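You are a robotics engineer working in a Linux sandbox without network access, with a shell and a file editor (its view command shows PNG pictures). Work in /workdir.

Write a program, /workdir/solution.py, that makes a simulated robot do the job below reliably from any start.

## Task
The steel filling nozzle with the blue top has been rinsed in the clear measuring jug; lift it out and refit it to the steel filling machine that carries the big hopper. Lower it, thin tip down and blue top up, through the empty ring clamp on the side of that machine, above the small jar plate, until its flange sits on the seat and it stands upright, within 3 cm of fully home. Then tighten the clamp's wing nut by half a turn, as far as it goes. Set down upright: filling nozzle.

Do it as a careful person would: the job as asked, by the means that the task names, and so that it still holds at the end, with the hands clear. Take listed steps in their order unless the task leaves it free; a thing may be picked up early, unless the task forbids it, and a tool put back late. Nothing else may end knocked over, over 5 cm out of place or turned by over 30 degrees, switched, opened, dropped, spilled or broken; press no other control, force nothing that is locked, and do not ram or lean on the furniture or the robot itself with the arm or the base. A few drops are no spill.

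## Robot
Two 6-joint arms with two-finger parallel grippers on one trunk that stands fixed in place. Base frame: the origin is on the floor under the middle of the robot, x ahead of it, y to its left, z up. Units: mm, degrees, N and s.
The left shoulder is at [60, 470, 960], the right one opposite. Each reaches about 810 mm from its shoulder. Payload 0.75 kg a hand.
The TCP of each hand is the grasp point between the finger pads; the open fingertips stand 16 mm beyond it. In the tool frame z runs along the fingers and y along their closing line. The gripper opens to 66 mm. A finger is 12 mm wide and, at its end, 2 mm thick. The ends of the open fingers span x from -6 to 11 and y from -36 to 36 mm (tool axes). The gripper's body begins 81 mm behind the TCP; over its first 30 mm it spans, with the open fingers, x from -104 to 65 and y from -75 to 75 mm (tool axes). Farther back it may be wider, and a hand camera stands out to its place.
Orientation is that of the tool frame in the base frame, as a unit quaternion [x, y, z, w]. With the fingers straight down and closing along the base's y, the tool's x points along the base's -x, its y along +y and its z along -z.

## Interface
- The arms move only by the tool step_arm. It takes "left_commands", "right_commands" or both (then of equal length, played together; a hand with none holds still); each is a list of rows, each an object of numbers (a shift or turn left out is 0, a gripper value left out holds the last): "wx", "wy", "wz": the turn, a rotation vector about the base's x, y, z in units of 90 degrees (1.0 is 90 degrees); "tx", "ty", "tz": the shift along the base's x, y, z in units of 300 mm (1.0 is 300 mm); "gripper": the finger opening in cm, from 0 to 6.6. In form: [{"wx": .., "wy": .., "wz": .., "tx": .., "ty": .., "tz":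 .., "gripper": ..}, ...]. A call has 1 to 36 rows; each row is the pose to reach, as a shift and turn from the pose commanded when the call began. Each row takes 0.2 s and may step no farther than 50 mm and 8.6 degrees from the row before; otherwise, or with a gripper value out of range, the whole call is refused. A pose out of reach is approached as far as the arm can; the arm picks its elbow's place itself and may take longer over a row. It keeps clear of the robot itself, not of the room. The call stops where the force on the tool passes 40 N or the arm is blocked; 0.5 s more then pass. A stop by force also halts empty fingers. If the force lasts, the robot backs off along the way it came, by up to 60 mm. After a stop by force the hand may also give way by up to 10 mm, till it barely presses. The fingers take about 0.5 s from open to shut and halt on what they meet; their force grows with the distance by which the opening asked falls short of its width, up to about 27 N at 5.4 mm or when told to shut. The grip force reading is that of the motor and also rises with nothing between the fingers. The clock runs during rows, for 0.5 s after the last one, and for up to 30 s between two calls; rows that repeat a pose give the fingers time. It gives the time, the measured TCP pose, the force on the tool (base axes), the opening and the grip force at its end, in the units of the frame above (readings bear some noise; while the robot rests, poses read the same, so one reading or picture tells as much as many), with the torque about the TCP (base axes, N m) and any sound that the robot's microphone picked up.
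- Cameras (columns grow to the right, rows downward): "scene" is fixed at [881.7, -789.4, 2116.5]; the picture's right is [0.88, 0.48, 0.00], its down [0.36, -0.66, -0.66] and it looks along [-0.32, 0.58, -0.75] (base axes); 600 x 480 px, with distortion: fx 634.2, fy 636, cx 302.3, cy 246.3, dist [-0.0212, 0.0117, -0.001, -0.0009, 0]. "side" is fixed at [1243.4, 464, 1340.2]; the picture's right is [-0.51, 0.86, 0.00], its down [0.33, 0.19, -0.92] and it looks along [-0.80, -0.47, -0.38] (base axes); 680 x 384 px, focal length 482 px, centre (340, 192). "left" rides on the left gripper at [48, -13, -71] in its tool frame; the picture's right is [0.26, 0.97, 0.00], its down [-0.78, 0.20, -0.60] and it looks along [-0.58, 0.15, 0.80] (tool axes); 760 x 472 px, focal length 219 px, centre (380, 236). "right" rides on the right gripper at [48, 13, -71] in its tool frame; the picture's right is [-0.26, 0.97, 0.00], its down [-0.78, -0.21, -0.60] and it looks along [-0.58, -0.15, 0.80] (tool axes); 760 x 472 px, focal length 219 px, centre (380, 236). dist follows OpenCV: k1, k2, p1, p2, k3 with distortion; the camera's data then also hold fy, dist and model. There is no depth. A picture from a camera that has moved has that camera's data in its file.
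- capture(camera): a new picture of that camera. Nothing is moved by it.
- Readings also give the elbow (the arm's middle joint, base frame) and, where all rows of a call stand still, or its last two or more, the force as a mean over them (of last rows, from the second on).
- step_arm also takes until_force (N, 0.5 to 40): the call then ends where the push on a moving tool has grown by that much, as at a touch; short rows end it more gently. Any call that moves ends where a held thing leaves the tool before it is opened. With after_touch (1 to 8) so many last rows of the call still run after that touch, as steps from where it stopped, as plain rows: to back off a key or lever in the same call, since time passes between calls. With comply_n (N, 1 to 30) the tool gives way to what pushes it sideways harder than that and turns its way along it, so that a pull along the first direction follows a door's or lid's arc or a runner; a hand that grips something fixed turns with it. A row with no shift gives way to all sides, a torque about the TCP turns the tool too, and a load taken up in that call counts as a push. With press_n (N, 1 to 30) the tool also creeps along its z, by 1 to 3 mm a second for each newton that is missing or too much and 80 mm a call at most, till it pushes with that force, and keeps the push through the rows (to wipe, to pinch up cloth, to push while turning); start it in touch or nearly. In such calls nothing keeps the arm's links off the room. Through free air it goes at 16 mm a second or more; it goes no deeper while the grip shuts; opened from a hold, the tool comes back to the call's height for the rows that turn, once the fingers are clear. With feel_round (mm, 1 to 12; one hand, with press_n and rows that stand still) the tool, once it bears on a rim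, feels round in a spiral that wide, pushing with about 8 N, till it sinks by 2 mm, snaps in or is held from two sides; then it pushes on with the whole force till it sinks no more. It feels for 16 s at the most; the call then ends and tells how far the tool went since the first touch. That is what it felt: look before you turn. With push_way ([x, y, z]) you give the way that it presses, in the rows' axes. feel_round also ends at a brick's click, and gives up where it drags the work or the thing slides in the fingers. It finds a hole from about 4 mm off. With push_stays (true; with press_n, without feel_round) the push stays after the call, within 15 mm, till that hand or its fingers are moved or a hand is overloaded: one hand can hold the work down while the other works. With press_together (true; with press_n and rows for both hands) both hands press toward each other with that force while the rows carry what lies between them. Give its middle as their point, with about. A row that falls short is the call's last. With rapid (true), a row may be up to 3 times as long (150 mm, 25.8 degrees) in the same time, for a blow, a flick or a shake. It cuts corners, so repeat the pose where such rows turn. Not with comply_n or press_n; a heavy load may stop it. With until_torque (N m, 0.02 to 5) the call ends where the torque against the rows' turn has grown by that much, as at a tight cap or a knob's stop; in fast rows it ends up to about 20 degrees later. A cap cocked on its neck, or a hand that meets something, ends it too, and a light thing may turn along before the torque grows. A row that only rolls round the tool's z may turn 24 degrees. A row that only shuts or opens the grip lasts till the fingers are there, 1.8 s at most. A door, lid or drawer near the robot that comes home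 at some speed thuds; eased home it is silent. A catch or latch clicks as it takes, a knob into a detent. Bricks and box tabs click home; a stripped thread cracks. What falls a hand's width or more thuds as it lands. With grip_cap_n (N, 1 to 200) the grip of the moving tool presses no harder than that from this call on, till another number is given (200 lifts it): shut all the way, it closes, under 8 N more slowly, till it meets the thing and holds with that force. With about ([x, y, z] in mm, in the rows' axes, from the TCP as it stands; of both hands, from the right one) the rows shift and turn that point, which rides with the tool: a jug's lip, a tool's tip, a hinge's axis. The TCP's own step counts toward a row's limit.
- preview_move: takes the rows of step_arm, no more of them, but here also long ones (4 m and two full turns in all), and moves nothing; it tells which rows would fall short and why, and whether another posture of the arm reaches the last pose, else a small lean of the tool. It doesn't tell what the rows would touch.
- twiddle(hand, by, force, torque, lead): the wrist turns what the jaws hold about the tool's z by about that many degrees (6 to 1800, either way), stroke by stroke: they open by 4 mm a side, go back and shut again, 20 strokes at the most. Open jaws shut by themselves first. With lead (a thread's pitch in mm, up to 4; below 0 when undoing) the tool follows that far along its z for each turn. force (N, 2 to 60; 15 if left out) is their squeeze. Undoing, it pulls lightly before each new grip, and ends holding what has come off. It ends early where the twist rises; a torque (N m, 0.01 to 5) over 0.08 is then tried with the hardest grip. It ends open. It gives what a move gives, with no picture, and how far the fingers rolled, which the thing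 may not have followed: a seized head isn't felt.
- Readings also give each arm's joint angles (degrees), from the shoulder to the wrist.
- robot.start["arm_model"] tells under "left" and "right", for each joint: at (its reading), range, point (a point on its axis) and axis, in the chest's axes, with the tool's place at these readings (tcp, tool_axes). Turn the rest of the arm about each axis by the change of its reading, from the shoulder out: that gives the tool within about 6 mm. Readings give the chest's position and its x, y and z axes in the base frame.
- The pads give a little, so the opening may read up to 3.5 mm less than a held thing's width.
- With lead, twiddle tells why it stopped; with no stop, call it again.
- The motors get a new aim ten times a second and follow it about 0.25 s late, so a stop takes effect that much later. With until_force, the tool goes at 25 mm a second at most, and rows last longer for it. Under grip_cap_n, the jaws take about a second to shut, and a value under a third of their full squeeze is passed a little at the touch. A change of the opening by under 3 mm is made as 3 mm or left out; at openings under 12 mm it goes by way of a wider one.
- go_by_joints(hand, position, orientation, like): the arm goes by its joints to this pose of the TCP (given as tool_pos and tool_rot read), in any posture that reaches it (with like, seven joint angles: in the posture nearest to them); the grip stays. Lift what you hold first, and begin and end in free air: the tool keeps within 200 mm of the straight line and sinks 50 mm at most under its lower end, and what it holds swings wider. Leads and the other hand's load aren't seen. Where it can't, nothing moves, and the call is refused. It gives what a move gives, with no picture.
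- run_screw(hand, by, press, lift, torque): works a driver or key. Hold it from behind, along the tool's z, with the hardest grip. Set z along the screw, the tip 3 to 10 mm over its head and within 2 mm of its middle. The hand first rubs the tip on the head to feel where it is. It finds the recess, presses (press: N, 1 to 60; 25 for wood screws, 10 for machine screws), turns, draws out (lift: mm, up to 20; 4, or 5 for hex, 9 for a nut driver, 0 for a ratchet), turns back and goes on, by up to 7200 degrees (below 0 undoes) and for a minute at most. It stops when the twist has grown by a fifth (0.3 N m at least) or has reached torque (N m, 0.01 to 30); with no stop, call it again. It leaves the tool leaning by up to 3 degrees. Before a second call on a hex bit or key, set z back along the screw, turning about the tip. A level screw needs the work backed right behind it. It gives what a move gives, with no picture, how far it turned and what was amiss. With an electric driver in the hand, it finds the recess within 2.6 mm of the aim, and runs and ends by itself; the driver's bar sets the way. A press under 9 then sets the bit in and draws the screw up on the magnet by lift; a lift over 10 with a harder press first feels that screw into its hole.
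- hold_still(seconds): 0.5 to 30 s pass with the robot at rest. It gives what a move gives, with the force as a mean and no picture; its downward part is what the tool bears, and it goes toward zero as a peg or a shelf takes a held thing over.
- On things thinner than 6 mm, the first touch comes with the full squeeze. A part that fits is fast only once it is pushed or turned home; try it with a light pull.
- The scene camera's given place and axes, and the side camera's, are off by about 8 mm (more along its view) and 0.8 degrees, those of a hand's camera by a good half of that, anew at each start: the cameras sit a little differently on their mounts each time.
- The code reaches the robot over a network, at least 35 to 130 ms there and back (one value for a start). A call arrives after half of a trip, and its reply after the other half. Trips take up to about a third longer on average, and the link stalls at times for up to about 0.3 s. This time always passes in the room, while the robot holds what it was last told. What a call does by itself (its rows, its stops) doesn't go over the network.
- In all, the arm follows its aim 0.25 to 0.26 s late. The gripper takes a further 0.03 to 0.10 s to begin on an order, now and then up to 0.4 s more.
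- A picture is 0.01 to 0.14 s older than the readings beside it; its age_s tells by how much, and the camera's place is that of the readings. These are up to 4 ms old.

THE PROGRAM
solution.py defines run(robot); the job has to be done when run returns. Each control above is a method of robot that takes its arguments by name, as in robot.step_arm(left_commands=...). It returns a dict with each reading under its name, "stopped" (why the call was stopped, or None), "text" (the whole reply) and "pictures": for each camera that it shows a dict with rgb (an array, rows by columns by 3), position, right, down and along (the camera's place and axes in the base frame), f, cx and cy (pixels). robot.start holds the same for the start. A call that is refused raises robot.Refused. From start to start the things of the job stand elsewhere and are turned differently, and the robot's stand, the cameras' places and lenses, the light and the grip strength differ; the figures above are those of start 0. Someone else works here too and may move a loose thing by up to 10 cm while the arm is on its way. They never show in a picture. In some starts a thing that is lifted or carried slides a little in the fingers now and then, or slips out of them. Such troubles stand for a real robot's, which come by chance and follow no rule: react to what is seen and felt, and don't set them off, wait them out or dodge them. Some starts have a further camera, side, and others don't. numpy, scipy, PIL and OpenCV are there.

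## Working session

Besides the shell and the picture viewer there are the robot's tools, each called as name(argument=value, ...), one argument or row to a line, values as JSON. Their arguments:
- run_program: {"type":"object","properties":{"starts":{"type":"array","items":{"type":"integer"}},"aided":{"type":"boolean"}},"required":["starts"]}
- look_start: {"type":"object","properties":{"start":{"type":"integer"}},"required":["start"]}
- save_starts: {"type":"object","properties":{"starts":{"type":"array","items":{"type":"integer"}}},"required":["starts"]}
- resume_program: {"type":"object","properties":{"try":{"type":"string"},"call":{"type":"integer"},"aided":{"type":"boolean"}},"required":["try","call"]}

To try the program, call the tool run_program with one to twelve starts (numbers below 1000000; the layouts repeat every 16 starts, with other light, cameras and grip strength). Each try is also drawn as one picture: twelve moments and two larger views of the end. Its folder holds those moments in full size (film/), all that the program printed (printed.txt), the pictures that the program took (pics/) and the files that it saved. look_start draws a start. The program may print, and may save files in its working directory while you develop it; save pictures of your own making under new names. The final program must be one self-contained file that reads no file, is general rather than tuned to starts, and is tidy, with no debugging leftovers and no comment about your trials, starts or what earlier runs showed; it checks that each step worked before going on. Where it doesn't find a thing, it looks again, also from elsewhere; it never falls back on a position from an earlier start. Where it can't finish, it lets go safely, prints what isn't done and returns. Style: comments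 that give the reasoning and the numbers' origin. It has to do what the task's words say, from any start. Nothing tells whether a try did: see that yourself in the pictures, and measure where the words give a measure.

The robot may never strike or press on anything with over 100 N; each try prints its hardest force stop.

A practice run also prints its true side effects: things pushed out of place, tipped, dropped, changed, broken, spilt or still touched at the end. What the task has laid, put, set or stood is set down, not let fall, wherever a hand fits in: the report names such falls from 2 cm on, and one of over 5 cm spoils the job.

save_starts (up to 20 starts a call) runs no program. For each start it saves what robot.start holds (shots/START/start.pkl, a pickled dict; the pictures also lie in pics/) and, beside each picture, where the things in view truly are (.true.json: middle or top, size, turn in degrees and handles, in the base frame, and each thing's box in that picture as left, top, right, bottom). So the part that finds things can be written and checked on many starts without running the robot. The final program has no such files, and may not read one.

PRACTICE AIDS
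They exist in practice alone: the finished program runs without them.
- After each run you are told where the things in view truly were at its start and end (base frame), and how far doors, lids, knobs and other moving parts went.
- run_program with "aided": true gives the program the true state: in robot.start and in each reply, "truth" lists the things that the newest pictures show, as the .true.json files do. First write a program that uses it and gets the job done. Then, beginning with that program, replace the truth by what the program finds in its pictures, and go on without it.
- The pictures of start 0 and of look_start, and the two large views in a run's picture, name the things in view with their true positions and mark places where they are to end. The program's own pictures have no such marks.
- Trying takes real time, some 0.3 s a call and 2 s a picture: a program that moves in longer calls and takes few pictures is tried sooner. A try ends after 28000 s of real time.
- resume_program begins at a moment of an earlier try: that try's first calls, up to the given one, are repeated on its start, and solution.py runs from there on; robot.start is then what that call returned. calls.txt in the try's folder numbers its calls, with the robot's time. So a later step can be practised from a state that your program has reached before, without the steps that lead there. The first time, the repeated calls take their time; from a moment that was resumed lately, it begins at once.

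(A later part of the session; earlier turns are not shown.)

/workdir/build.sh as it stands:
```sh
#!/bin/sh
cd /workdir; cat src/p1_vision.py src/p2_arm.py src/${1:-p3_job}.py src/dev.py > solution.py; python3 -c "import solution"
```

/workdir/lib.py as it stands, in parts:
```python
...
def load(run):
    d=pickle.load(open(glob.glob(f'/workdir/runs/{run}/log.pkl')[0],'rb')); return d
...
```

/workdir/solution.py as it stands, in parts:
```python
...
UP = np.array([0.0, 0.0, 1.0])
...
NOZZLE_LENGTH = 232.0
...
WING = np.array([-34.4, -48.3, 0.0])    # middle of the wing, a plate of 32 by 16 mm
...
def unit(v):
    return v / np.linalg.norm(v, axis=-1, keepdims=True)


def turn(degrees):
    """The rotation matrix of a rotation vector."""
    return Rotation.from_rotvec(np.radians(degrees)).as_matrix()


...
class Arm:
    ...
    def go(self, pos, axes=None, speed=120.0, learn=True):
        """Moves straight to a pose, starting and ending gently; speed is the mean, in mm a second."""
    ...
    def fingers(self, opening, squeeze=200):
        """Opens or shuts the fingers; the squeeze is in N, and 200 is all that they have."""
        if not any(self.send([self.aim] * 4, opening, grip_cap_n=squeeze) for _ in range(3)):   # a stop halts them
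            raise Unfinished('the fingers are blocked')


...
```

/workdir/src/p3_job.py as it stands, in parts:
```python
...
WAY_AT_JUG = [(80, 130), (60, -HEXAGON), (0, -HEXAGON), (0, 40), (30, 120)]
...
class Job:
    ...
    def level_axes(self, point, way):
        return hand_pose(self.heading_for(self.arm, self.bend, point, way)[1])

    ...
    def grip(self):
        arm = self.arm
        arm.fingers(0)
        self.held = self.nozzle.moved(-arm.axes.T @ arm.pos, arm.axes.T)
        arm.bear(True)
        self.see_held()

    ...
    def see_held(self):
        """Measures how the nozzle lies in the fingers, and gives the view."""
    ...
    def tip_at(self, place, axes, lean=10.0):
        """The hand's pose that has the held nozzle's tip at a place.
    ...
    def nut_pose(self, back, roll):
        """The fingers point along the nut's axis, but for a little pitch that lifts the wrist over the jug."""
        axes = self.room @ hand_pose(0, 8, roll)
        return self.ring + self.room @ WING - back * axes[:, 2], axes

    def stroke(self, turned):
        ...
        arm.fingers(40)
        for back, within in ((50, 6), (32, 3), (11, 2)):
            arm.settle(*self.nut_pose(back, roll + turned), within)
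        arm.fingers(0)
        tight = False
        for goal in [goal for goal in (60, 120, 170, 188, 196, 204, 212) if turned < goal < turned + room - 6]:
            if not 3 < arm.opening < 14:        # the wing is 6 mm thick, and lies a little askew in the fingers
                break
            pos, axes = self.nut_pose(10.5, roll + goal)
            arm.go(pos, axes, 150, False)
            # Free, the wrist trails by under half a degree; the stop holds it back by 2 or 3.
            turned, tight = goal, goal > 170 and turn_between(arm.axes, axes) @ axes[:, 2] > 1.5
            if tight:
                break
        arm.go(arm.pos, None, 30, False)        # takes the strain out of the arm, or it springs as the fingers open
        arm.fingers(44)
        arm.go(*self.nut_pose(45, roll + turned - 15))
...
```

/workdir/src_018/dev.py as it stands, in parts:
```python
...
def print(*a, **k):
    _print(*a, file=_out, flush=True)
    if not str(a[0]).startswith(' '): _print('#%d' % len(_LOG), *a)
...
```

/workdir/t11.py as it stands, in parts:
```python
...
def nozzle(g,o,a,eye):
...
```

run_program(
  starts=[1,4,7,14,15,2],
  aided=true,
)

```text
start 1: the program ran to its end; ended at 151 s after 100 calls; force stops 0; side effects: none; picture: runs/019_start1/film.png
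truly, at the start (base frame, mm): wide filling nozzle middle [469.0, -30.0, 968.0], turned -90.0 degrees; nozzle holder top [700.0, 170.0, 918.0], turned -90.0 degrees; clamp wing nut middle [674.0, 122.0, 1023.0], turned to 180.0 degrees (shut 0.0, open 180.0); lotion jug middle [469.0, -45.0, 920.0], turned -90.0 degrees; jar cap middle [595.0, -425.0, 886.0], turned -50.0 degrees; nozzle clamp middle [683.0, 160.0, 1024.0], turned to 0.0 degrees (shut 0.0, open 40.0); fill button middle [625.0, 330.0, 951.0], slid to -0.0 (shut 0.0, open 3.0); filled cream jar middle [595.0, -425.0, 868.0], turned -50.0 degrees; jar cap middle [605.0, -340.0, 886.0], turned -90.0 degrees; rear clamp half middle [717.0, 160.0, 1024.0], turned to 0.0 degrees (shut 0.0, open 40.0); jar puck middle [630.0, -575.0, 892.0], turned -87.0 degrees; filled cream jar middle [605.0, -340.0, 868.0], turned -90.0 degrees
truly, at the end (base frame, mm): wide filling nozzle middle [699.0, 170.0, 1044.0], turned -74.0 degrees; nozzle holder top [700.0, 170.0, 918.0], turned -90.0 degrees; clamp wing nut middle [673.0, 122.0, 1023.0], turned to -0.0 degrees (shut 0.0, open 180.0); nozzle clamp middle [682.0, 160.0, 1024.0], turned to 0.7 degrees (shut 0.0, open 40.0); rear clamp half middle [718.0, 160.0, 1024.0], turned to 0.7 degrees (shut 0.0, open 40.0); fill button middle [625.0, 330.0, 951.0], slid to -0.0 (shut 0.0, open 3.0); lotion jug middle [469.0, -44.0, 920.0], turned -90.0 degrees; purge cup middle [800.0, 60.0, 876.0], turned -90.0 degrees; hopper lid middle [800.0, 325.0, 1282.0], turned -90.0 degrees; open cream jar middle [595.0, -140.0, 868.0], turned -40.0 degrees; dose dial middle [625.0, 460.0, 955.0], turned to 120.0 degrees (shut 0.0, open 120.0); jar cap middle [595.0,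 -425.0, 886.0], turned -50.0 degrees; seals drawer middle [452.0, -20.0, 738.0], slid to 0.0 (shut 0.0, open 340.0); fine filling nozzle middle [955.0, 260.0, 974.0], turned -90.0 degrees; filled cream jar middle [595.0, -425.0, 868.0], turned -50.0 degrees; open cream jar middle [610.0, -225.0, 868.0], turned -15.0 degrees
truly, parts that move: clamp wing nut turns from 0 (shut) to 180 (open) degrees: 180 at the start, -0 to 180 on the way, -0 at the end; nozzle clamp turns from 0 (shut) to 40 (open) degrees: 0 at the start, 0 to 0.7 on the way, 0.7 at the end; fill button slides from 0 (shut) to 3 (open) mm: -0 at the start, -0 to -0 on the way, -0 at the end; rear clamp half turns from 0 (shut) to 40 (open) degrees: 0 at the start, 0 to 0.7 on the way, 0.7 at the end; dose dial turns from 0 (shut) to 120 (open) degrees: 120 at the start, 120 to 120 on the way, 120 at the end; filler piston slides from 0 (shut) to 40 (open) mm: -0 at the start, -0 to -0 on the way, -0 at the end; seals drawer slides from 0 (shut) to 340 (open) mm: 0 at the start, 0 to 0 on the way, 0 at the end; filler power switch turns from 0 (shut) to 90 (open) degrees: 90 at the start, 90 to 90 on the way, 90 at the end
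#17 PRACTICE topple toward 205.3746798007034
#24 nozzle moved [-74.1 -25.8 -23.2] lean 28
#39 stand_up from #35 lean 3.7
#43 slide_grip from #39 held [43.1  0.1  0.5] [0.  0.2] lean 4.1
#88 stroke from #76 (170, False)
#98 stroke from #88 (180, np.True_)
#100 Done: the nozzle stands in the ring clamp, and the wing nut is at its stop.
#100 calls 100 real 174 s

start 4: the program ran to its end; ended at 110 s after 73 calls; force stops 0; side effects: none; picture: runs/019_start4/film.png
truly, at the start (base frame, mm): wide filling nozzle middle [375.0, -198.0, 968.0], turned -90.0 degrees; nozzle holder top [650.0, -80.0, 918.0], turned -90.0 degrees; clamp wing nut middle [624.0, -128.0, 1023.0], turned to 180.0 degrees (shut 0.0, open 180.0); lotion jug middle [375.0, -213.0, 920.0], turned -90.0 degrees; filler power switch middle [575.0, 340.0, 955.0], turned to 90.0 degrees (shut 0.0, open 90.0); nozzle clamp middle [633.0, -90.0, 1024.0], turned to 0.0 degrees (shut 0.0, open 40.0); rear clamp half middle [667.0, -90.0, 1024.0], turned to 0.0 degrees (shut 0.0, open 40.0); dose dial middle [575.0, 210.0, 955.0], turned to 120.0 degrees (shut 0.0, open 120.0); fill button middle [575.0, 80.0, 951.0], slid to -0.0 (shut 0.0, open 3.0); open cream jar middle [545.0, -390.0, 868.0], turned -40.0 degrees; seals drawer middle [402.0, -270.0, 738.0], slid to 0.0 (shut 0.0, open 340.0)
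truly, at the end (base frame, mm): wide filling nozzle middle [651.0, -81.0, 1044.0], turned -70.0 degrees; nozzle holder top [650.0, -80.0, 918.0], turned -90.0 degrees; clamp wing nut middle [622.0, -128.0, 1023.0], turned to -0.0 degrees (shut 0.0, open 180.0); nozzle clamp middle [632.0, -89.0, 1024.0], turned to 1.0 degrees (shut 0.0, open 40.0); rear clamp half middle [668.0, -89.0, 1024.0], turned to 1.0 degrees (shut 0.0, open 40.0); lotion jug middle [375.0, -213.0, 920.0], turned -90.0 degrees; fill button middle [575.0, 80.0, 951.0], slid to -0.0 (shut 0.0, open 3.0); purge cup middle [750.0, -190.0, 876.0], turned -90.0 degrees; hopper lid middle [750.0, 75.0, 1282.0], turned -90.0 degrees; open cream jar middle [545.0, -390.0, 868.0], turned -40.0 degrees; filler power switch middle [575.0, 340.0, 955.0], turned to 90.0 degrees (shut 0.0, open 90.0); dose dial middle [575.0, 210.0, 955.0], turned to 120.0 degrees (shut 0.0, open 120.0); fine filling nozzle middle [905.0, 10.0, 974.0], turned -90.0 degrees
truly, parts that move: clamp wing nut turns from 0 (shut) to 180 (open) degrees: 180 at the start, -0 to 180 on the way, -0 at the end; filler power switch turns from 0 (shut) to 90 (open) degrees: 90 at the start, 90 to 90 on the way, 90 at the end; nozzle clamp turns from 0 (shut) to 40 (open) degrees: 0 at the start, 0 to 1 on the way, 1 at the end; rear clamp half turns from 0 (shut) to 40 (open) degrees: 0 at the start, 0 to 1 on the way, 1 at the end; dose dial turns from 0 (shut) to 120 (open) degrees: 120 at the start, 120 to 120 on the way, 120 at the end; fill button slides from 0 (shut) to 3 (open) mm: -0 at the start, -0 to -0 on the way, -0 at the end; seals drawer slides from 0 (shut) to 340 (open) mm: 0 at the start, 0 to 0 on the way, 0 at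 the end; filler piston slides from 0 (shut) to 40 (open) mm: -0 at the start, -0 to -0 on the way, -0 at the end
#17 PRACTICE high grip [ 7.4 -0.7  1.1]
#19 stand_up from #17 lean 0.8
#22 stopped ['stopped in row 10 (right hand): the held thing left the tool; the commanded pose is now th']
#25 slid [-0.2 -0.1 -9.3] 2.4 deg tip [ 382.  -196.9  853.7]
#25 slide_grip from #19 held [41.9 -0.8 -7.9] [-0.7 -1.8] lean 2.3
#71 stroke from #57 (180, np.True_)
#73 Done: the nozzle stands in the ring clamp, and the wing nut is at its stop.
#73 calls 73 real 128 s

start 7: the program ran to its end; ended at 135 s after 92 calls; force stops 0; side effects: none; picture: runs/019_start7/film.png
truly, at the start (base frame, mm): wide filling nozzle middle [475.0, -47.0, 968.0], turned -90.0 degrees; nozzle holder top [750.0, 320.0, 918.0], turned -90.0 degrees; clamp wing nut middle [724.0, 272.0, 1023.0], turned to 180.0 degrees (shut 0.0, open 180.0); lotion jug middle [475.0, -62.0, 920.0], turned -90.0 degrees
truly, at the end (base frame, mm): wide filling nozzle middle [750.0, 319.0, 1044.0], turned -66.0 degrees; nozzle holder top [750.0, 320.0, 918.0], turned -90.0 degrees; clamp wing nut middle [722.0, 273.0, 1023.0], turned to -0.0 degrees (shut 0.0, open 180.0); nozzle clamp middle [732.0, 311.0, 1024.0], turned to 1.2 degrees (shut 0.0, open 40.0); rear clamp half middle [768.0, 311.0, 1024.0], turned to 1.2 degrees (shut 0.0, open 40.0); fill button middle [675.0, 480.0, 951.0], slid to -0.0 (shut 0.0, open 3.0); purge cup middle [850.0, 210.0, 876.0], turned -90.0 degrees; hopper lid middle [850.0, 475.0, 1282.0], turned -90.0 degrees; open cream jar middle [645.0, 10.0, 868.0], turned -40.0 degrees; dose dial middle [675.0, 610.0, 955.0], turned to 120.0 degrees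 (shut 0.0, open 120.0); lotion jug middle [473.0, -62.0, 920.0], turned -90.0 degrees; seals drawer middle [502.0, 130.0, 738.0], slid to 0.0 (shut 0.0, open 340.0); fine filling nozzle middle [1005.0, 410.0, 974.0], turned -90.0 degrees; open cream jar middle [660.0, -75.0, 868.0], turned -15.0 degrees
truly, parts that move: clamp wing nut turns from 0 (shut) to 180 (open) degrees: 180 at the start, -0 to 180 on the way, -0 at the end; nozzle clamp turns from 0 (shut) to 40 (open) degrees: 0 at the start, 0 to 1.5 on the way, 1.2 at the end; rear clamp half turns from 0 (shut) to 40 (open) degrees: 0 at the start, 0 to 1.5 on the way, 1.2 at the end; fill button slides from 0 (shut) to 3 (open) mm: -0 at the start, -0 to -0 on the way, -0 at the end; dose dial turns from 0 (shut) to 120 (open) degrees: 120 at the start, 120 to 120 on the way, 120 at the end; seals drawer slides from 0 (shut) to 340 (open) mm: 0 at the start, 0 to 0 on the way, 0 at the end; filler piston slides from 0 (shut) to 40 (open) mm: -0 at the start, -0 to -0 on the way, -0 at the end
#17 PRACTICE topple toward 2.8730866240753894
#24 nozzle moved [ 77.4   5.4 -26.7] lean 29
#40 slid [-5.4  0.8  1.9] 1.4 deg tip [455.8 -45.5 855. ]
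#40 stand_up from #36 lean 2.5
#44 slid [ 1.4 -1.  -3.1] 1.1 deg tip [455.1 -46.5 854.3]
#44 slide_grip from #40 held [42.2 -0.5 -0.7] [ 0.  -0.2] lean 1.9
#90 stroke from #77 (180, np.True_)
#92 Done: the nozzle stands in the ring clamp, and the wing nut is at its stop.
#92 calls 92 real 157 s

start 14: the program ran to its end; ended at 131 s after 89 calls; force stops 0; side effects: none; picture: runs/019_start14/film.png
truly, at the start (base frame, mm): wide filling nozzle middle [375.0, -622.0, 968.0], turned -90.0 degrees; nozzle holder top [650.0, -480.0, 918.0], turned -90.0 degrees; clamp wing nut middle [624.0, -528.0, 1023.0], turned to 180.0 degrees (shut 0.0, open 180.0); lotion jug middle [375.0, -637.0, 920.0], turned -90.0 degrees; nozzle clamp middle [633.0, -490.0, 1024.0], turned to 0.0 degrees (shut 0.0, open 40.0); fill button middle [575.0, -320.0, 951.0], slid to -0.0 (shut 0.0, open 3.0); rear clamp half middle [667.0, -490.0, 1024.0], turned to 0.0 degrees (shut 0.0, open 40.0); dose dial middle [575.0, -190.0, 955.0], turned to 120.0 degrees (shut 0.0, open 120.0)
truly, at the end (base frame, mm): wide filling nozzle middle [650.0, -481.0, 1044.0], turned -2.0 degrees; nozzle holder top [650.0, -480.0, 918.0], turned -90.0 degrees; clamp wing nut middle [624.0, -528.0, 1023.0], turned to -0.0 degrees (shut 0.0, open 180.0); nozzle clamp middle [633.0, -490.0, 1024.0], turned to 0.0 degrees (shut 0.0, open 40.0); rear clamp half middle [667.0, -490.0, 1024.0], turned to 0.0 degrees (shut 0.0, open 40.0); lotion jug middle [375.0, -640.0, 920.0], turned -89.0 degrees; fill button middle [575.0, -320.0, 951.0], slid to -0.0 (shut 0.0, open 3.0); purge cup middle [750.0, -590.0, 876.0], turned -90.0 degrees; hopper lid middle [750.0, -325.0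, 1282.0], turned -90.0 degrees; open cream jar middle [545.0, -790.0, 868.0], turned -40.0 degrees; dose dial middle [575.0, -190.0, 955.0], turned to 120.0 degrees (shut 0.0, open 120.0); fine filling nozzle middle [905.0, -390.0, 974.0], turned -90.0 degrees; open cream jar middle [560.0, -875.0, 868.0], turned -15.0 degrees
truly, parts that move: clamp wing nut turns from 0 (shut) to 180 (open) degrees: 180 at the start, -0 to 180 on the way, -0 at the end; nozzle clamp turns from 0 (shut) to 40 (open) degrees: 0 at the start, 0 to 1.1 on the way, 0 at the end; fill button slides from 0 (shut) to 3 (open) mm: -0 at the start, -0 to -0 on the way, -0 at the end; rear clamp half turns from 0 (shut) to 40 (open) degrees: 0 at the start, 0 to 1.1 on the way, 0 at the end; dose dial turns from 0 (shut) to 120 (open) degrees: 120 at the start, 120 to 120 on the way, 120 at the end; filler piston slides from 0 (shut) to 40 (open) mm: -0 at the start, -0 to -0 on the way, -0 at the end
#17 PRACTICE topple toward 83.07989445995065
#24 nozzle moved [ 30.3  74.  -29.6] lean 31
#37 stand_up from #33 lean 6.7
#41 stand_up from #39 lean 6.5
#87 stroke from #74 (180, np.True_)
#89 Done: the nozzle stands in the ring clamp, and the wing nut is at its stop.
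#89 calls 89 real 162 s

start 15: the program ran to its end; ended at 132 s after 90 calls; force stops 0; side effects: none; picture: runs/019_start15/film.png
truly, at the start (base frame, mm): wide filling nozzle middle [375.0, -622.0, 968.0], turned -90.0 degrees; nozzle holder top [650.0, -480.0, 918.0], turned -90.0 degrees; clamp wing nut middle [624.0, -528.0, 1023.0], turned to 180.0 degrees (shut 0.0, open 180.0); fill button middle [575.0, -320.0, 951.0], slid to -0.0 (shut 0.0, open 3.0); dose dial middle [575.0, -190.0, 955.0], turned to 120.0 degrees (shut 0.0, open 120.0); nozzle clamp middle [633.0, -490.0, 1024.0], turned to 0.0 degrees (shut 0.0, open 40.0); lotion jug middle [375.0, -637.0, 920.0], turned -90.0 degrees; filler power switch middle [575.0, -60.0, 955.0], turned to 90.0 degrees (shut 0.0, open 90.0); rear clamp half middle [667.0, -490.0, 1024.0], turned to 0.0 degrees (shut 0.0, open 40.0)
truly, at the end (base frame, mm): wide filling nozzle middle [651.0, -481.0, 1044.0], turned -88.0 degrees; nozzle holder top [650.0, -480.0, 918.0], turned -90.0 degrees; clamp wing nut middle [624.0, -528.0, 1023.0], turned to -0.0 degrees (shut 0.0, open 180.0); nozzle clamp middle [633.0, -490.0, 1024.0], turned to 0.0 degrees (shut 0.0, open 40.0); rear clamp half middle [667.0, -490.0, 1024.0], turned to 0.0 degrees (shut 0.0, open 40.0); fill button middle [575.0, -320.0, 951.0], slid to -0.0 (shut 0.0, open 3.0); lotion jug middle [374.0, -637.0, 920.0], turned -90.0 degrees; purge cup middle [750.0, -590.0, 876.0], turned -90.0 degrees; hopper lid middle [750.0, -325.0, 1282.0], turned -90.0 degrees; open cream jar middle [545.0, -790.0, 868.0], turned -40.0 degrees; dose dial middle [575.0, -190.0, 955.0], turned to 120.0 degrees (shut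 0.0, open 120.0); seals drawer middle [402.0, -670.0, 738.0], slid to 0.0 (shut 0.0, open 340.0); fine filling nozzle middle [905.0, -390.0, 974.0], turned -90.0 degrees; open cream jar middle [560.0, -875.0, 868.0], turned -15.0 degrees
truly, parts that move: clamp wing nut turns from 0 (shut) to 180 (open) degrees: 180 at the start, -0 to 180 on the way, -0 at the end; fill button slides from 0 (shut) to 3 (open) mm: -0 at the start, -0 to -0 on the way, -0 at the end; dose dial turns from 0 (shut) to 120 (open) degrees: 120 at the start, 120 to 120 on the way, 120 at the end; nozzle clamp turns from 0 (shut) to 40 (open) degrees: 0 at the start, 0 to 0.4 on the way, 0 at the end; filler power switch turns from 0 (shut) to 90 (open) degrees: 90 at the start, 90 to 90 on the way, 90 at the end; rear clamp half turns from 0 (shut) to 40 (open) degrees: 0 at the start, 0 to 0.4 on the way, 0 at the end; seals drawer slides from 0 (shut) to 340 (open) mm: 0 at the start, 0 to 0 on the way, 0 at the end; filler piston slides from 0 (shut) to 40 (open) mm: -0 at the start, -0 to -0 on the way, -0 at the end
#18 PRACTICE topple toward 48.309592305757654
#25 nozzle moved [ 52.5  56.8 -25.1] lean 28
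#39 stand_up from #35 lean 5.1
#43 slid [-1.6  1.1 -2.4] 3.0 deg tip [ 362.8 -652.9  852.6]
#43 slide_grip from #39 held [41.6  0.3 -3.4] [ 0.4 -2.5] lean 4.5
#88 stroke from #75 (180, np.True_)
#90 Done: the nozzle stands in the ring clamp, and the wing nut is at its stop.
#90 calls 90 real 218 s

start 2: the program ran to its end; ended at 140 s after 91 calls; force stops 0; side effects: none; picture: runs/019_start2/film.png
truly, at the start (base frame, mm): wide filling nozzle middle [382.0, 170.0, 968.0], turned -90.0 degrees; nozzle holder top [700.0, 370.0, 918.0], turned -90.0 degrees; clamp wing nut middle [674.0, 322.0, 1023.0], turned to 180.0 degrees (shut 0.0, open 180.0); lotion jug middle [382.0, 155.0, 920.0], turned -90.0 degrees; nozzle clamp middle [683.0, 360.0, 1024.0], turned to 0.0 degrees (shut 0.0, open 40.0); fill button middle [625.0, 530.0, 951.0], slid to -0.0 (shut 0.0, open 3.0); check scale tare button middle [579.0, -610.0, 867.0], slid to -0.0 (shut 0.0, open 2.0); rear clamp half middle [717.0, 360.0, 1024.0], turned to 0.0 degrees (shut 0.0, open 40.0); jar puck middle [630.0, -375.0, 892.0], turned -87.0 degrees
truly, at the end (base frame, mm): wide filling nozzle middle [699.0, 369.0, 1044.0], turned -93.0 degrees; nozzle holder top [700.0, 370.0, 918.0], turned -90.0 degrees; clamp wing nut middle [671.0, 323.0, 1023.0], turned to -0.0 degrees (shut 0.0, open 180.0); nozzle clamp middle [681.0, 361.0, 1024.0], turned to 2.0 degrees (shut 0.0, open 40.0); rear clamp half middle [719.0, 361.0, 1024.0], turned to 2.0 degrees (shut 0.0, open 40.0); fill button middle [625.0, 530.0, 951.0], slid to -0.0 (shut 0.0, open 3.0); lotion jug middle [382.0, 154.0, 920.0], turned -91.0 degrees; purge cup middle [800.0, 260.0, 876.0],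 turned -90.0 degrees; hopper lid middle [800.0, 525.0, 1282.0], turned -90.0 degrees; open cream jar middle [595.0, 60.0, 868.0], turned -40.0 degrees; dose dial middle [625.0, 660.0, 955.0], turned to 120.0 degrees (shut 0.0, open 120.0); fine filling nozzle middle [955.0, 460.0, 974.0], turned -90.0 degrees; open cream jar middle [610.0, -25.0, 868.0], turned -15.0 degrees; check scale tare button middle [579.0, -610.0, 867.0], slid to -0.0 (shut 0.0, open 2.0); jar puck middle [630.0, -375.0, 892.0], turned -87.0 degrees
truly, parts that move: clamp wing nut turns from 0 (shut) to 180 (open) degrees: 180 at the start, -0 to 180 on the way, -0 at the end; nozzle clamp turns from 0 (shut) to 40 (open) degrees: 0 at the start, 0 to 2 on the way, 2 at the end; fill button slides from 0 (shut) to 3 (open) mm: -0 at the start, -0 to -0 on the way, -0 at the end; check scale tare button slides from 0 (shut) to 2 (open) mm: -0 at the start, -0 to -0 on the way, -0 at the end; rear clamp half turns from 0 (shut) to 40 (open) degrees: 0 at the start, 0 to 2 on the way, 2 at the end; dose dial turns from 0 (shut) to 120 (open) degrees: 120 at the start, 120 to 120 on the way, 120 at the end; seals drawer slides from 0 (shut) to 340 (open) mm: 0 at the start, 0 to 0 on the way, 0 at the end; filler piston slides from 0 (shut) to 40 (open) mm: -0 at the start, -0 to -0 on the way, -0 at the end
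#16 slid [ 2.2 -1.4  1.9] 0.5 deg tip [387.3 168.6 849.6]
#17 PRACTICE topple toward 166.70211519636982
#24 nozzle moved [-73.6  27.1 -19.6] lean 27
#39 stand_up from #35 lean 4.6
#43 slide_grip from #39 held [44.2  0.3  2.9] [ 0.5 -1.3] lean 6.5
#59 slid [-5.5 -0.6 -0.1] 0.8 deg tip [ 704.5  371.9 1050.1]
#89 stroke from #76 (180, np.True_)
#91 Done: the nozzle stands in the ring clamp, and the wing nut is at its stop.
#91 calls 91 real 153 s
```

```bash
cd /workdir && tail -26 runs/019_start2/dev.txt | cut -c1-220; tail -24 runs/019_start7/dev.txt | cut -c1-220
```

```text
  #73 fingers (44,) [ 699.3  367.4 1120.7] F[-1 -1  2] w44.3/0
  #74 fingers (66,) [ 699.3  366.8 1121.2] F[2 0 4] w66.0/0
  #75 t111 go [ 619.8  359.  1125.4] err [-0.5  2.2  2.5] [-0.6  0.  -0. ] dq [-0.3 -0.4  0.   0.3  0.6  0.2] +-++-+ F[16 -4  0] w66.0/0
      truth [700.0, 369.0, 1044.0] tilt 0 [928.0, 1160.0] [('clamp ', 180.0), ('nozzle', 0.7), ('lotion', [382.0, 154.0, 920.0])]
  #76 look derr [ 0. -0. -0. -0. -0.  0. -0. -0. -0.]
     nozzle [ 704.6  367.8 1157.8] [-0.   0.1] 0.85 lean range 5
  #77 swing left [ 24.8   4.2 109.8  60.  -28.6  37. ] [ 585.4  320.  1085.4] F[14 -5 -1] w66.0/0
  #78 fingers (40,) [ 585.   320.1 1084.9] F[10 -3 -3] w40.0/0
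  #79 t118 go [ 620.1  321.1 1029.3] err [-0.5 -0.3 -1.2] [ 0.2 -0.   0.1] dq [ 0.1  0.1  0.1  0.  -0.3 -0.1] -+---+ F[-13   5   2] w40.0/0
  #80 t119 go [ 638.   321.1 1026.8] err [-0.8 -0.2 -0.8] [0.2 0.  0.2] dq [ 0.2  0.   0.1  0.5 -0.3 -0.5] -+--+- F[-15   4  -1] w40.0/0
  #81 t120 go [ 658.7  321.1 1023.8] err [ 1.3 -0.6 -0.2] [ 0.2 -0.   0. ] dq [ 0.   0.3 -0.4  0.2  0.  -0.4] -+--+- F[-15   5   1] w40.0/0
  #82 fingers (0,) [ 660.4  320.6 1024. ] F[-11   2   0] w6.8/34
  #83 t125 go [ 659.3  321.1 1023.8] err [-0.6  0.5  0.3] [-0.3  0.2  0.2] dq [ 0.  -0.1  0.   0.7  0.1 -0.4] --++-- F[14 -4 -6] w6.2/33
  #84 t129 go [ 659.3  321.1 1023.8] err [-0.5  0.6  0.3] [-0.5 -0.2  0. ] dq [-0.1 -0.1  0.2 -0.6 -0.2  1.1] -++--- F[-4 -1  4] w5.6/33
  #85 t132 go [ 659.3  321.1 1023.8] err [-0.1  0.4  0.1] [-1.3  0.3  0.4] dq [ 0.  -0.1 -0.1  0.9  0.2  0.5] ++-++- F[-16   3   2] w6.5/33
  #86 t134 go [ 659.3  321.1 1023.8] err [-0.5  0.3  0.1] [-2.8 -0.1  0.6] dq [ 0.1 -0.   0.1  0.3 -0.3  2.7] +++--- F[1 0 6] w7.4/33
  #87 t135 go [ 658.8  321.4 1023.9] err [-0.2  0.1  0.1] [-0.3 -0.   0.1] dq [ 0.  -0.   0.   0.2 -0.1  0.2] +++--- F[1 2 3] w7.4/34
  #88 fingers (44,) [ 658.1  320.3 1023.8] F[0 0 4] w44.3/0
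  #89 t138 go [ 625.1  321.1 1028.6] err [ 0.3 -1.6 -0.7] [ 0.7 -0.2 -0.4] dq [ 0.1  0.2 -0.  -0.7 -0.1 -0.1] +-+--+ F[16 -5 -3] w44.3/0
stroke from #76 (180, np.True_)
  #90 t140 go [ 580.4  319.5 1097.8] err [-1.2 -0.5 -0.3] [-0.5  0.2 -0.2] dq [ 0.  -0.2  0.2 -0.1  0.3  0.5] +-+++- F[14 -6 -3] w44.3/0
      truth [699.0, 369.0, 1044.0] tilt 0 [928.0, 1160.0] [('clamp ', -0.0), ('nozzle', 2.0), ('lotion', [382.0, 154.0, 920.0])]
  #91 look derr [ 0.  0.  0. -0.  0. -0.  0.  0. -0.]
     nozzle [ 705.6  366.2 1159.5] [0.8 0. ] 0.78 lean range 5
Done: the nozzle stands in the ring clamp, and the wing nut is at its stop.
calls 91 real 153 s
  #76 t107 go [ 676.3  330.4 1117.2] err [-0.5 -0.3  0.8] [-0.1 -0.  -0.3] dq [-0.1 -0.2  0.1 -0.6  0.2  0.6] +-+--+ F[19 -5 -1] w65.7/0
      truth [750.0, 319.0, 1044.0] tilt 0 [928.0, 1160.0] [('clamp ', 180.0), ('nozzle', 0.7)]
  #77 look derr [ 0.  -0.  -0.  -0.   0.   0.1  0.  -0.  -0. ]
     nozzle [ 759.1  325.9 1159.2] [0.7 0.1] 0.84 lean range 5
  #78 swing left [ 26.9  15.3  94.2  70.  -28.4  26.5] [ 637.   278.6 1080.2] F[16 -7 -4] w65.7/0
  #79 fingers (40,) [ 636.8  278.7 1080.5] F[14 -5 -2] w39.7/0
  #80 t113 go [ 671.3  280.4 1030.4] err [-1.2 -1.4 -2.7] [0.1 0.5 0. ] dq [ 0.2  0.1  0.1  0.7  0.  -0.5] -+---+ F[-12   5   4] w39.7/0
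  #81 t114 go [ 689.1  280.5 1027.9] err [ 0.   1.1 -2.1] [-0.3  0.2  0.2] dq [-0.1  0.1  0.1  0.2 -0.   0.2] -+-++- F[-15   4   2] w39.7/0
  #82 t116 go [ 709.9  280.5 1025. ] err [ 0.4 -0.1 -1.8] [-0.3  0.2  0.4] dq [ 0.1  0.3 -0.3  1.1 -0.2 -0.5] -+-++- F[-16   5   0] w39.7/0
  #83 fingers (0,) [ 711.2  280.  1025.3] F[-7  1  5] w6.5/33
  #84 t121 go [ 710.4  280.5 1024.9] err [-0.6  0.3  0.8] [ 0.1 -0.1 -0.1] dq [-0.  -0.2  0.2 -0.3  0.   0.1] --++-- F[17 -7 -7] w6.2/33
  #85 t124 go [ 710.4  280.5 1024.9] err [ 0.2 -0.5  1. ] [-0.8 -0.2  0.1] dq [ 0.1  0.  -0.1 -0.1 -0.1  0.9] -+-+-- F[-13   3   4] w5.6/33
  #86 t128 go [ 710.4  280.5 1024.9] err [-0.  -0.2  0.8] [ 0.2 -0.1 -0.1] dq [ 0.  -0.  -0.  -0.2 -0.  -0. ] -++++- F[ 1 -2  4] w6.5/33
  #87 t129 go [ 710.4  280.5 1024.9] err [0.  0.1 0.4] [-2.1  0.   0.4] dq [ 0.  -0.  -0.1  0.4 -0.   1.8] -++++- F[-6  0  2] w7.4/33
  #88 t130 go [ 710.4  280.5 1025.4] err [-0.  -0.   0.1] [-0.6  0.1  0.2] dq [ 0.1  0.  -0.1  0.5 -0.1  0.2] -++++- F[-7  2  2] w7.4/34
  #89 fingers (44,) [ 710.8  280.8 1024.4] F[-1  0  4] w44.6/0
  #90 t133 go [ 676.2  280.5 1029.7] err [-0.2 -1.   0.7] [ 0.1 -0.1 -0.1] dq [ 0.1 -0.  -0.  -0.1 -0.  -0. ] +-+--+ F[17 -6 -5] w44.6/0
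stroke from #77 (180, np.True_)
  #91 t135 go [ 631.   279.5 1100.4] err [-0.4  0.1 -0.9] [-0.1 -0.  -0.1] dq [-0.  -0.   0.3 -0.6  0.   0.7] +-+++- F[15 -7 -4] w44.6/0
      truth [750.0, 319.0, 1044.0] tilt 0 [928.0, 1160.0] [('clamp ', -0.0), ('nozzle', 1.2), ('lotion', [473.0, -62.0, 920.0])]
  #92 look derr [ 0.1 -0.  -0.  -0.1  0.  -0.   0.  -0.  -0. ]
     nozzle [ 758.   325.5 1162.3] [0.5 0.3] 0.75 lean range 5
Done: the nozzle stands in the ring clamp, and the wing nut is at its stop.
calls 92 real 157 s
```

```bash
cd /workdir && python3 - <<'E'
import pickle, numpy as np
for run in ('019_start2','019_start7','019_start4','019_start1','019_start14'):
    d=pickle.load(open(f'runs/{run}/log.pkl','rb'))
    print(run)
    for i,(name,kw,r) in enumerate(d['log']):
        if i < len(d['log'])-20: continue
        t={u['name']:u for u in r.get('truth') or []}
        side='left' if 'left_commands' in kw or kw.get('hand')=='left' or kw.get('camera')=='left' else 'right'
        print(i+1,name[:7], 'clamp',t.get('nozzle clamp',{}).get('now'),'nut',t.get('clamp wing nut',{}).get('now'), np.round(r[side+'_tool_pos'],1), np.round(r[side+'_wrist_force']), r[side+'_gripper_width'])
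E
```

```text
019_start2Traceback (most recent call last):
  File "<stdin>", line 9, in <module>
KeyError: 'left_tool_pos'
```

```bash
cd /workdir && python3 - <<'E'
p='src/p3_job.py'; s=open(p).read()
s=s.replace("""        arm.fingers(0)
        tight = False
""","""        arm.fingers(0)
        # The nut rides on the clamp's front half, which a pull would open: so the hand bears on by half a mm.
        back, tight = (self.ring + self.room @ WING - arm.pos) @ arm.axes[:, 2] - 0.5, False
""")
s=s.replace("pos, axes = self.nut_pose(10.5, roll + goal)","pos, axes = self.nut_pose(back, roll + goal)")
open(p,'w').write(s)
E
cat > src/x4.py <<'E'

# practice only: lay the nozzle on the bench once, or fail on purpose, to try the recovery and the giving up
_pick = Job.pick
_done = []
def _pick2(s):
    _pick(s)
    if not _done:
        _done.append(1); arm = s.arm
        place = s.jug + [60, 140, 0] if s.ring[1] - s.jug[1] > 200 else s.jug + [-10, 150, 0]
        axes = s.level_axes(place + NOZZLE_LENGTH * UP, WAY_AT_JUG)
        arm.go(*s.tip_at(place + 175 * UP, axes, 0)); arm.go(*s.tip_at(place + 0 * UP, axes, 0), 80)
        rng = np.random.default_rng(int(np.asarray(s.robot.start['pictures']['scene']['rgb']).sum()))
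        R = turn(9 * unit(np.cross(UP, [rng.uniform(0.3, 1), rng.uniform(-0.1, 0.6), 0]))); tip = s.nozzle.tip
        s.see_held(); tip = s.nozzle.tip
        arm.go(tip + R @ (arm.pos - tip), R @ arm.axes, 25); print('PRACTICE topple on the bench')
        arm.fingers(66); s.see_held()
Job.pick = _pick2
_sh3 = Job.see_held
E
./build.sh && cat src/x4.py >> solution.py && python3 -c "import solution"
```

```text
(no output)
```

run_program(
  starts=[7,1,14],
  aided=true,
)

```text
start 7: the program ran to its end; ended at 64 s after 42 calls; force stops 0; side effects: nozzle wide tipped; nozzle wide was dropped, not set down; picture: runs/020_start7/film.png
truly, at the start (base frame, mm): wide filling nozzle middle [475.0, -47.0, 968.0], turned -90.0 degrees; nozzle holder top [750.0, 320.0, 918.0], turned -90.0 degrees; clamp wing nut middle [724.0, 272.0, 1023.0], turned to 180.0 degrees (shut 0.0, open 180.0); lotion jug middle [475.0, -62.0, 920.0], turned -90.0 degrees
truly, at the end (base frame, mm): wide filling nozzle middle [671.0, 105.0, 872.0], turned 81.0 degrees; nozzle holder top [750.0, 320.0, 918.0], turned -90.0 degrees; clamp wing nut middle [724.0, 272.0, 1023.0], turned to 180.0 degrees (shut 0.0, open 180.0); lotion jug middle [475.0, -62.0, 920.0], turned -90.0 degrees; nozzle clamp middle [733.0, 310.0, 1024.0], turned to 0.0 degrees (shut 0.0, open 40.0); open cream jar middle [646.0, 10.0, 868.0], turned -40.0 degrees
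truly, parts that move: clamp wing nut turns from 0 (shut) to 180 (open) degrees: 180 at the start, 180 to 180 on the way, 180 at the end; nozzle clamp turns from 0 (shut) to 40 (open) degrees: 0 at the start, 0 to 0 on the way, 0 at the end; rear clamp half turns from 0 (shut) to 40 (open) degrees: 0 at the start, 0 to 0 on the way, 0 at the end; fill button slides from 0 (shut) to 3 (open) mm: -0 at the start, -0 to -0 on the way, -0 at the end; dose dial turns from 0 (shut) to 120 (open) degrees: 120 at the start, 120 to 120 on the way, 120 at the end; seals drawer slides from 0 (shut) to 340 (open) mm: 0 at the start, 0 to 0 on the way, 0 at the end
#26 slid [-0.8 -1.1 -4.4] 2.9 deg tip [ 483.9  -46.  1025.6]
#30 PRACTICE topple on the bench
#32 The nozzle slipped out of the fingers; looking for it.
#38 nozzle moved [309.8  57.1 108.2] lean 81
#42 Not done: the nozzle is not refitted and the wing nut is not tightened (the fallen nozzle can't be reached).
#42 calls 42 real 67 s

start 1: the program ran to its end; ended at 60 s after 42 calls; force stops 0; side effects: nozzle wide tipped; nozzle wide was dropped, not set down; picture: runs/020_start1/film.png
truly, at the start (base frame, mm): wide filling nozzle middle [469.0, -30.0, 968.0], turned -90.0 degrees; nozzle holder top [700.0, 170.0, 918.0], turned -90.0 degrees; clamp wing nut middle [674.0, 122.0, 1023.0], turned to 180.0 degrees (shut 0.0, open 180.0); lotion jug middle [469.0, -45.0, 920.0], turned -90.0 degrees; jar cap middle [595.0, -425.0, 886.0], turned -50.0 degrees; nozzle clamp middle [683.0, 160.0, 1024.0], turned to 0.0 degrees (shut 0.0, open 40.0); fill button middle [625.0, 330.0, 951.0], slid to -0.0 (shut 0.0, open 3.0); filled cream jar middle [595.0, -425.0, 868.0], turned -50.0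 degrees; jar cap middle [605.0, -340.0, 886.0], turned -90.0 degrees; rear clamp half middle [717.0, 160.0, 1024.0], turned to 0.0 degrees (shut 0.0, open 40.0); jar puck middle [630.0, -575.0, 892.0], turned -87.0 degrees; filled cream jar middle [605.0, -340.0, 868.0], turned -90.0 degrees
truly, at the end (base frame, mm): wide filling nozzle middle [520.0, 173.0, 872.0], turned -101.0 degrees; nozzle holder top [700.0, 170.0, 918.0], turned -90.0 degrees; clamp wing nut middle [674.0, 122.0, 1023.0], turned to 180.0 degrees (shut 0.0, open 180.0); nozzle clamp middle [683.0, 160.0, 1024.0], turned to 0.0 degrees (shut 0.0, open 40.0); lotion jug middle [469.0, -45.0, 920.0], turned -90.0 degrees; rear clamp half middle [717.0, 160.0, 1024.0], turned to 0.0 degrees (shut 0.0, open 40.0); jar cap middle [595.0, -425.0, 886.0], turned -50.0 degrees; fill button middle [625.0, 330.0, 951.0], slid to -0.0 (shut 0.0, open 3.0); filled cream jar middle [595.0, -425.0, 868.0], turned -50.0 degrees; jar cap middle [605.0, -340.0, 886.0], turned -90.0 degrees; jar puck middle [630.0, -575.0, 892.0], turned -87.0 degrees; filled cream jar middle [605.0, -340.0, 868.0], turned -90.0 degrees
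truly, parts that move: clamp wing nut turns from 0 (shut) to 180 (open) degrees: 180 at the start, 180 to 180 on the way, 180 at the end; nozzle clamp turns from 0 (shut) to 40 (open) degrees: 0 at the start, 0 to 0 on the way, 0 at the end; fill button slides from 0 (shut) to 3 (open) mm: -0 at the start, -0 to -0 on the way, -0 at the end; rear clamp half turns from 0 (shut) to 40 (open) degrees: 0 at the start, 0 to 0 on the way, 0 at the end; dose dial turns from 0 (shut) to 120 (open) degrees: 120 at the start, 120 to 120 on the way, 120 at the end; filler piston slides from 0 (shut) to 40 (open) mm: -0 at the start, -0 to -0 on the way, -0 at the end; seals drawer slides from 0 (shut) to 340 (open) mm: 0 at the start, 0 to 0 on the way, 0 at the end
#30 PRACTICE topple on the bench
#32 The nozzle slipped out of the fingers; looking for it.
#38 nozzle moved [253.9  51.6 121.8] lean 85
#42 Not done: the nozzle is not refitted and the wing nut is not tightened (the fallen nozzle can't be reached).
#42 calls 42 real 59 s

start 14: the program ran to its end; ended at 60 s after 41 calls; force stops 0; side effects: nozzle wide tipped; nozzle wide was dropped, not set down; picture: runs/020_start14/film.png
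truly, at the start (base frame, mm): wide filling nozzle middle [375.0, -622.0, 968.0], turned -90.0 degrees; nozzle holder top [650.0, -480.0, 918.0], turned -90.0 degrees; clamp wing nut middle [624.0, -528.0, 1023.0], turned to 180.0 degrees (shut 0.0, open 180.0); lotion jug middle [375.0, -637.0, 920.0], turned -90.0 degrees; nozzle clamp middle [633.0, -490.0, 1024.0], turned to 0.0 degrees (shut 0.0, open 40.0); fill button middle [575.0, -320.0, 951.0], slid to -0.0 (shut 0.0, open 3.0); rear clamp half middle [667.0, -490.0, 1024.0], turned to 0.0 degrees (shut 0.0, open 40.0); dose dial middle [575.0, -190.0, 955.0], turned to 120.0 degrees (shut 0.0, open 120.0)
truly, at the end (base frame, mm): wide filling nozzle middle [441.0, -344.0, 872.0], turned -25.0 degrees; nozzle holder top [650.0, -480.0, 918.0], turned -90.0 degrees; clamp wing nut middle [624.0, -528.0, 1023.0], turned to 180.0 degrees (shut 0.0, open 180.0); lotion jug middle [375.0, -637.0, 920.0], turned -90.0 degrees; nozzle clamp middle [633.0, -490.0, 1024.0], turned to 0.0 degrees (shut 0.0, open 40.0); rear clamp half middle [667.0, -490.0, 1024.0], turned to 0.0 degrees (shut 0.0, open 40.0); fill button middle [575.0, -320.0, 951.0], slid to -0.0 (shut 0.0, open 3.0)
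truly, parts that move: clamp wing nut turns from 0 (shut) to 180 (open) degrees: 180 at the start, 180 to 180 on the way, 180 at the end; nozzle clamp turns from 0 (shut) to 40 (open) degrees: 0 at the start, 0 to 0 on the way, 0 at the end; fill button slides from 0 (shut) to 3 (open) mm: -0 at the start, -0 to -0 on the way, -0 at the end; rear clamp half turns from 0 (shut) to 40 (open) degrees: 0 at the start, 0 to 0 on the way, 0 at the end; dose dial turns from 0 (shut) to 120 (open) degrees: 120 at the start, 120 to 120 on the way, 120 at the end; filler power switch turns from 0 (shut) to 90 (open) degrees: 90 at the start, 90 to 90 on the way, 90 at the end
#29 slid [-2.9  1.2 -7.2] 4.3 deg tip [ 369.6 -469.   850. ]
#30 PRACTICE topple on the bench
#32 The nozzle slipped out of the fingers; looking for it.
#38 nozzle moved [254.4 -80.6 138. ] lean 84
#40 While letting go: a pose is out of the arm's reach.
#41 Not done: the nozzle is not refitted and the wing nut is not tightened (the fallen nozzle can't be reached).
#41 calls 41 real 61 s
```

```bash
cd /workdir && tail -32 runs/020_start7/dev.txt | cut -c1-200; ls runs/020_start7/fit_*; python3 - <<'E'
import cv2, glob, numpy as np
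ims=[]
for s in (7,1,14):
    f=sorted(glob.glob(f'runs/020_start{s}/fit_*.jpg'))[-2:]
    ims.append(np.hstack([cv2.resize(cv2.imread(x),(760,472)) for x in f]))
cv2.imwrite('v/a.png',np.vstack(ims))
E
```

```text
  #25 t35 go [ 470.8  -39.2 1199. ] err [-0.3  1.4  0.6] [-0.5  0.8  0. ] dq [-0.  -0.3  0.   1.  -0.1 -0.2] +----- F[  2  -1 -10] w26.7/33
      truth [463.0, -47.0, 1142.0] tilt 7 [1023.0, 1261.0] [('clamp ', 180.0), ('lotion', [475.0, -62.0, 920.0])]
  #26 look derr [ 0.   0.   0.   0.  -0.1  0.   0.  -0.  -0. ]
     nozzle [ 460.   -36.  1256.2] [-5.9  2.5] 0.65 lean range 5
     nozzle [ 459.7  -36.3 1256.2] [-6.   2.3] 0.64 lean range 35
slid [-0.8 -1.1 -4.4] 2.9 deg tip [ 483.9  -46.  1025.6]
  #27 t38 go [ 544.7   98.3 1199.9] err [ 0.2 -1.9 -4.3] [-0.   0.2 -0.2] dq [ 0.1  0.3  0.3 -0.1  0.2  0.5] --+++- F[ 14 -20   0] w26.7/34
  #28 t41 go [ 544.7   98.3 1024.9] err [ 0.4 -0.3 -0. ] [-0.7  0.3 -0. ] dq [-0.  -0.1 -0.2  0.4  0.4  0.3] -++--+ F[ 2 -1  2] w26.7/33
      truth [534.0, 91.0, 967.0] tilt 1 [850.0, 1083.0] [('clamp ', 180.0), ('lotion', [475.0, -62.0, 920.0]), ('nozzle', 0.0)]
  #29 look derr [-0. -0. -0.  0.  0.  0. -0. -0.  0.]
     nozzle [ 541.1   97.3 1082.1] [0.2 0.9] 0.69 lean range 5
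  #30 t44 go [ 564.7  112.9 1021.3] err [ 0.5 -1.  -0.8] [0.2 0.1 0.1] dq [ 0.1  0.3 -0.4  0.3 -0.2 -0.4] ---++- F[  1  -1 -12] w26.7/33
PRACTICE topple on the bench
  #31 fingers (66,) [ 565.5  112.4 1031.5] F[ 1 -2 -6] w65.7/0
  #32 fingers (0,) [ 565.5  112.2 1032.8] F[ 2 -3 -5] w0.0/24
The nozzle slipped out of the fingers; looking for it.
  #33 fingers (44,) [ 565.9  112.2 1033.3] F[ 3 -4 -5] w44.0/0
  #34 fingers (66,) [ 565.9  112.4 1033.7] F[ 1  0 -7] w66.0/0
  #35 t52 go [ 487.1  113.7 1047.3] err [-0.8  0.3  0.7] [-0.4  0.2 -0.1] dq [ 0.  -0.3  0.2  0.2  0.2  0.2] +-++-+ F[ 10 -13  -3] w66.0/0
  #36 t54 go [ 486.3  114.1 1213. ] err [-2.7  1.4  1.9] [-0.1  0.3  0.3] dq [ 0.3 -0.3 -0.1  0.6 -0.7 -0.4] +--+-- F[ 2 -6 -4] w66.0/0
  #37 t56 go [ 485.   114.2 1214. ] err [ 0.4 -0.1 -1.7] [-0.1  0.4 -0. ] dq [-0.   0.   0.   0.4  0.1 -0.1] +++--+ F[ 1 -1  4] w66.0/0
      truth [671.0, 105.0, 872.0] tilt 95 [836.0, 909.0] [('clamp ', 180.0), ('lotion', [475.0, -62.0, 920.0]), ('nozzle', 0.0)]
  #38 look derr [ 0.  0.  0. -0.  0. -0. -0.  0.  0.]
     nozzle [ 569.6  119.3 1090.3] [6.3 6.9] 0.00 lean range 5
     nozzle [ 879.5  176.4 1198.5] [-56.4  -4.3] 0.64 lean range 110
nozzle moved [309.8  57.1 108.2] lean 81
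  #39 fingers (44,) [ 485.   113.  1210.4] F[-1  3  0] w44.0/0
  #40 fingers (66,) [ 484.8  112.7 1210. ] F[0 4 2] w66.0/0
  #41 t63 go [ 404.8  113.1 1210.6] err [ 0.2  1.7 -0.5] [-0.7  0.3  0.2] dq [-0.1 -0.2  0.1  0.3 -0.   0.5] +-++-+ F[  7 -11   0] w66.0/0
  #42 t64 go [ 405.   114.8 1213. ] err [-0.4  0.7  0.7] [-0.2  0.2 -0. ] dq [ 0.  -0.2  0.   0.3  0.1 -0.1] +--+-- F[ 2 -4 -6] w66.0/0
Not done: the nozzle is not refitted and the wing nut is not tightened (the fallen nozzle can't be reached).
calls 42 real 67 s
runs/020_start7/fit_003.jpg
runs/020_start7/fit_005.jpg
runs/020_start7/fit_008.jpg
runs/020_start7/fit_010.jpg
runs/020_start7/fit_012.jpg
runs/020_start7/fit_014.jpg
runs/020_start7/fit_016.jpg
runs/020_start7/fit_018.jpg
runs/020_start7/fit_020.jpg
runs/020_start7/fit_022.jpg
runs/020_start7/fit_024.jpg
runs/020_start7/fit_026.jpg
runs/020_start7/fit_029.jpg
runs/020_start7/fit_038.jpg
```

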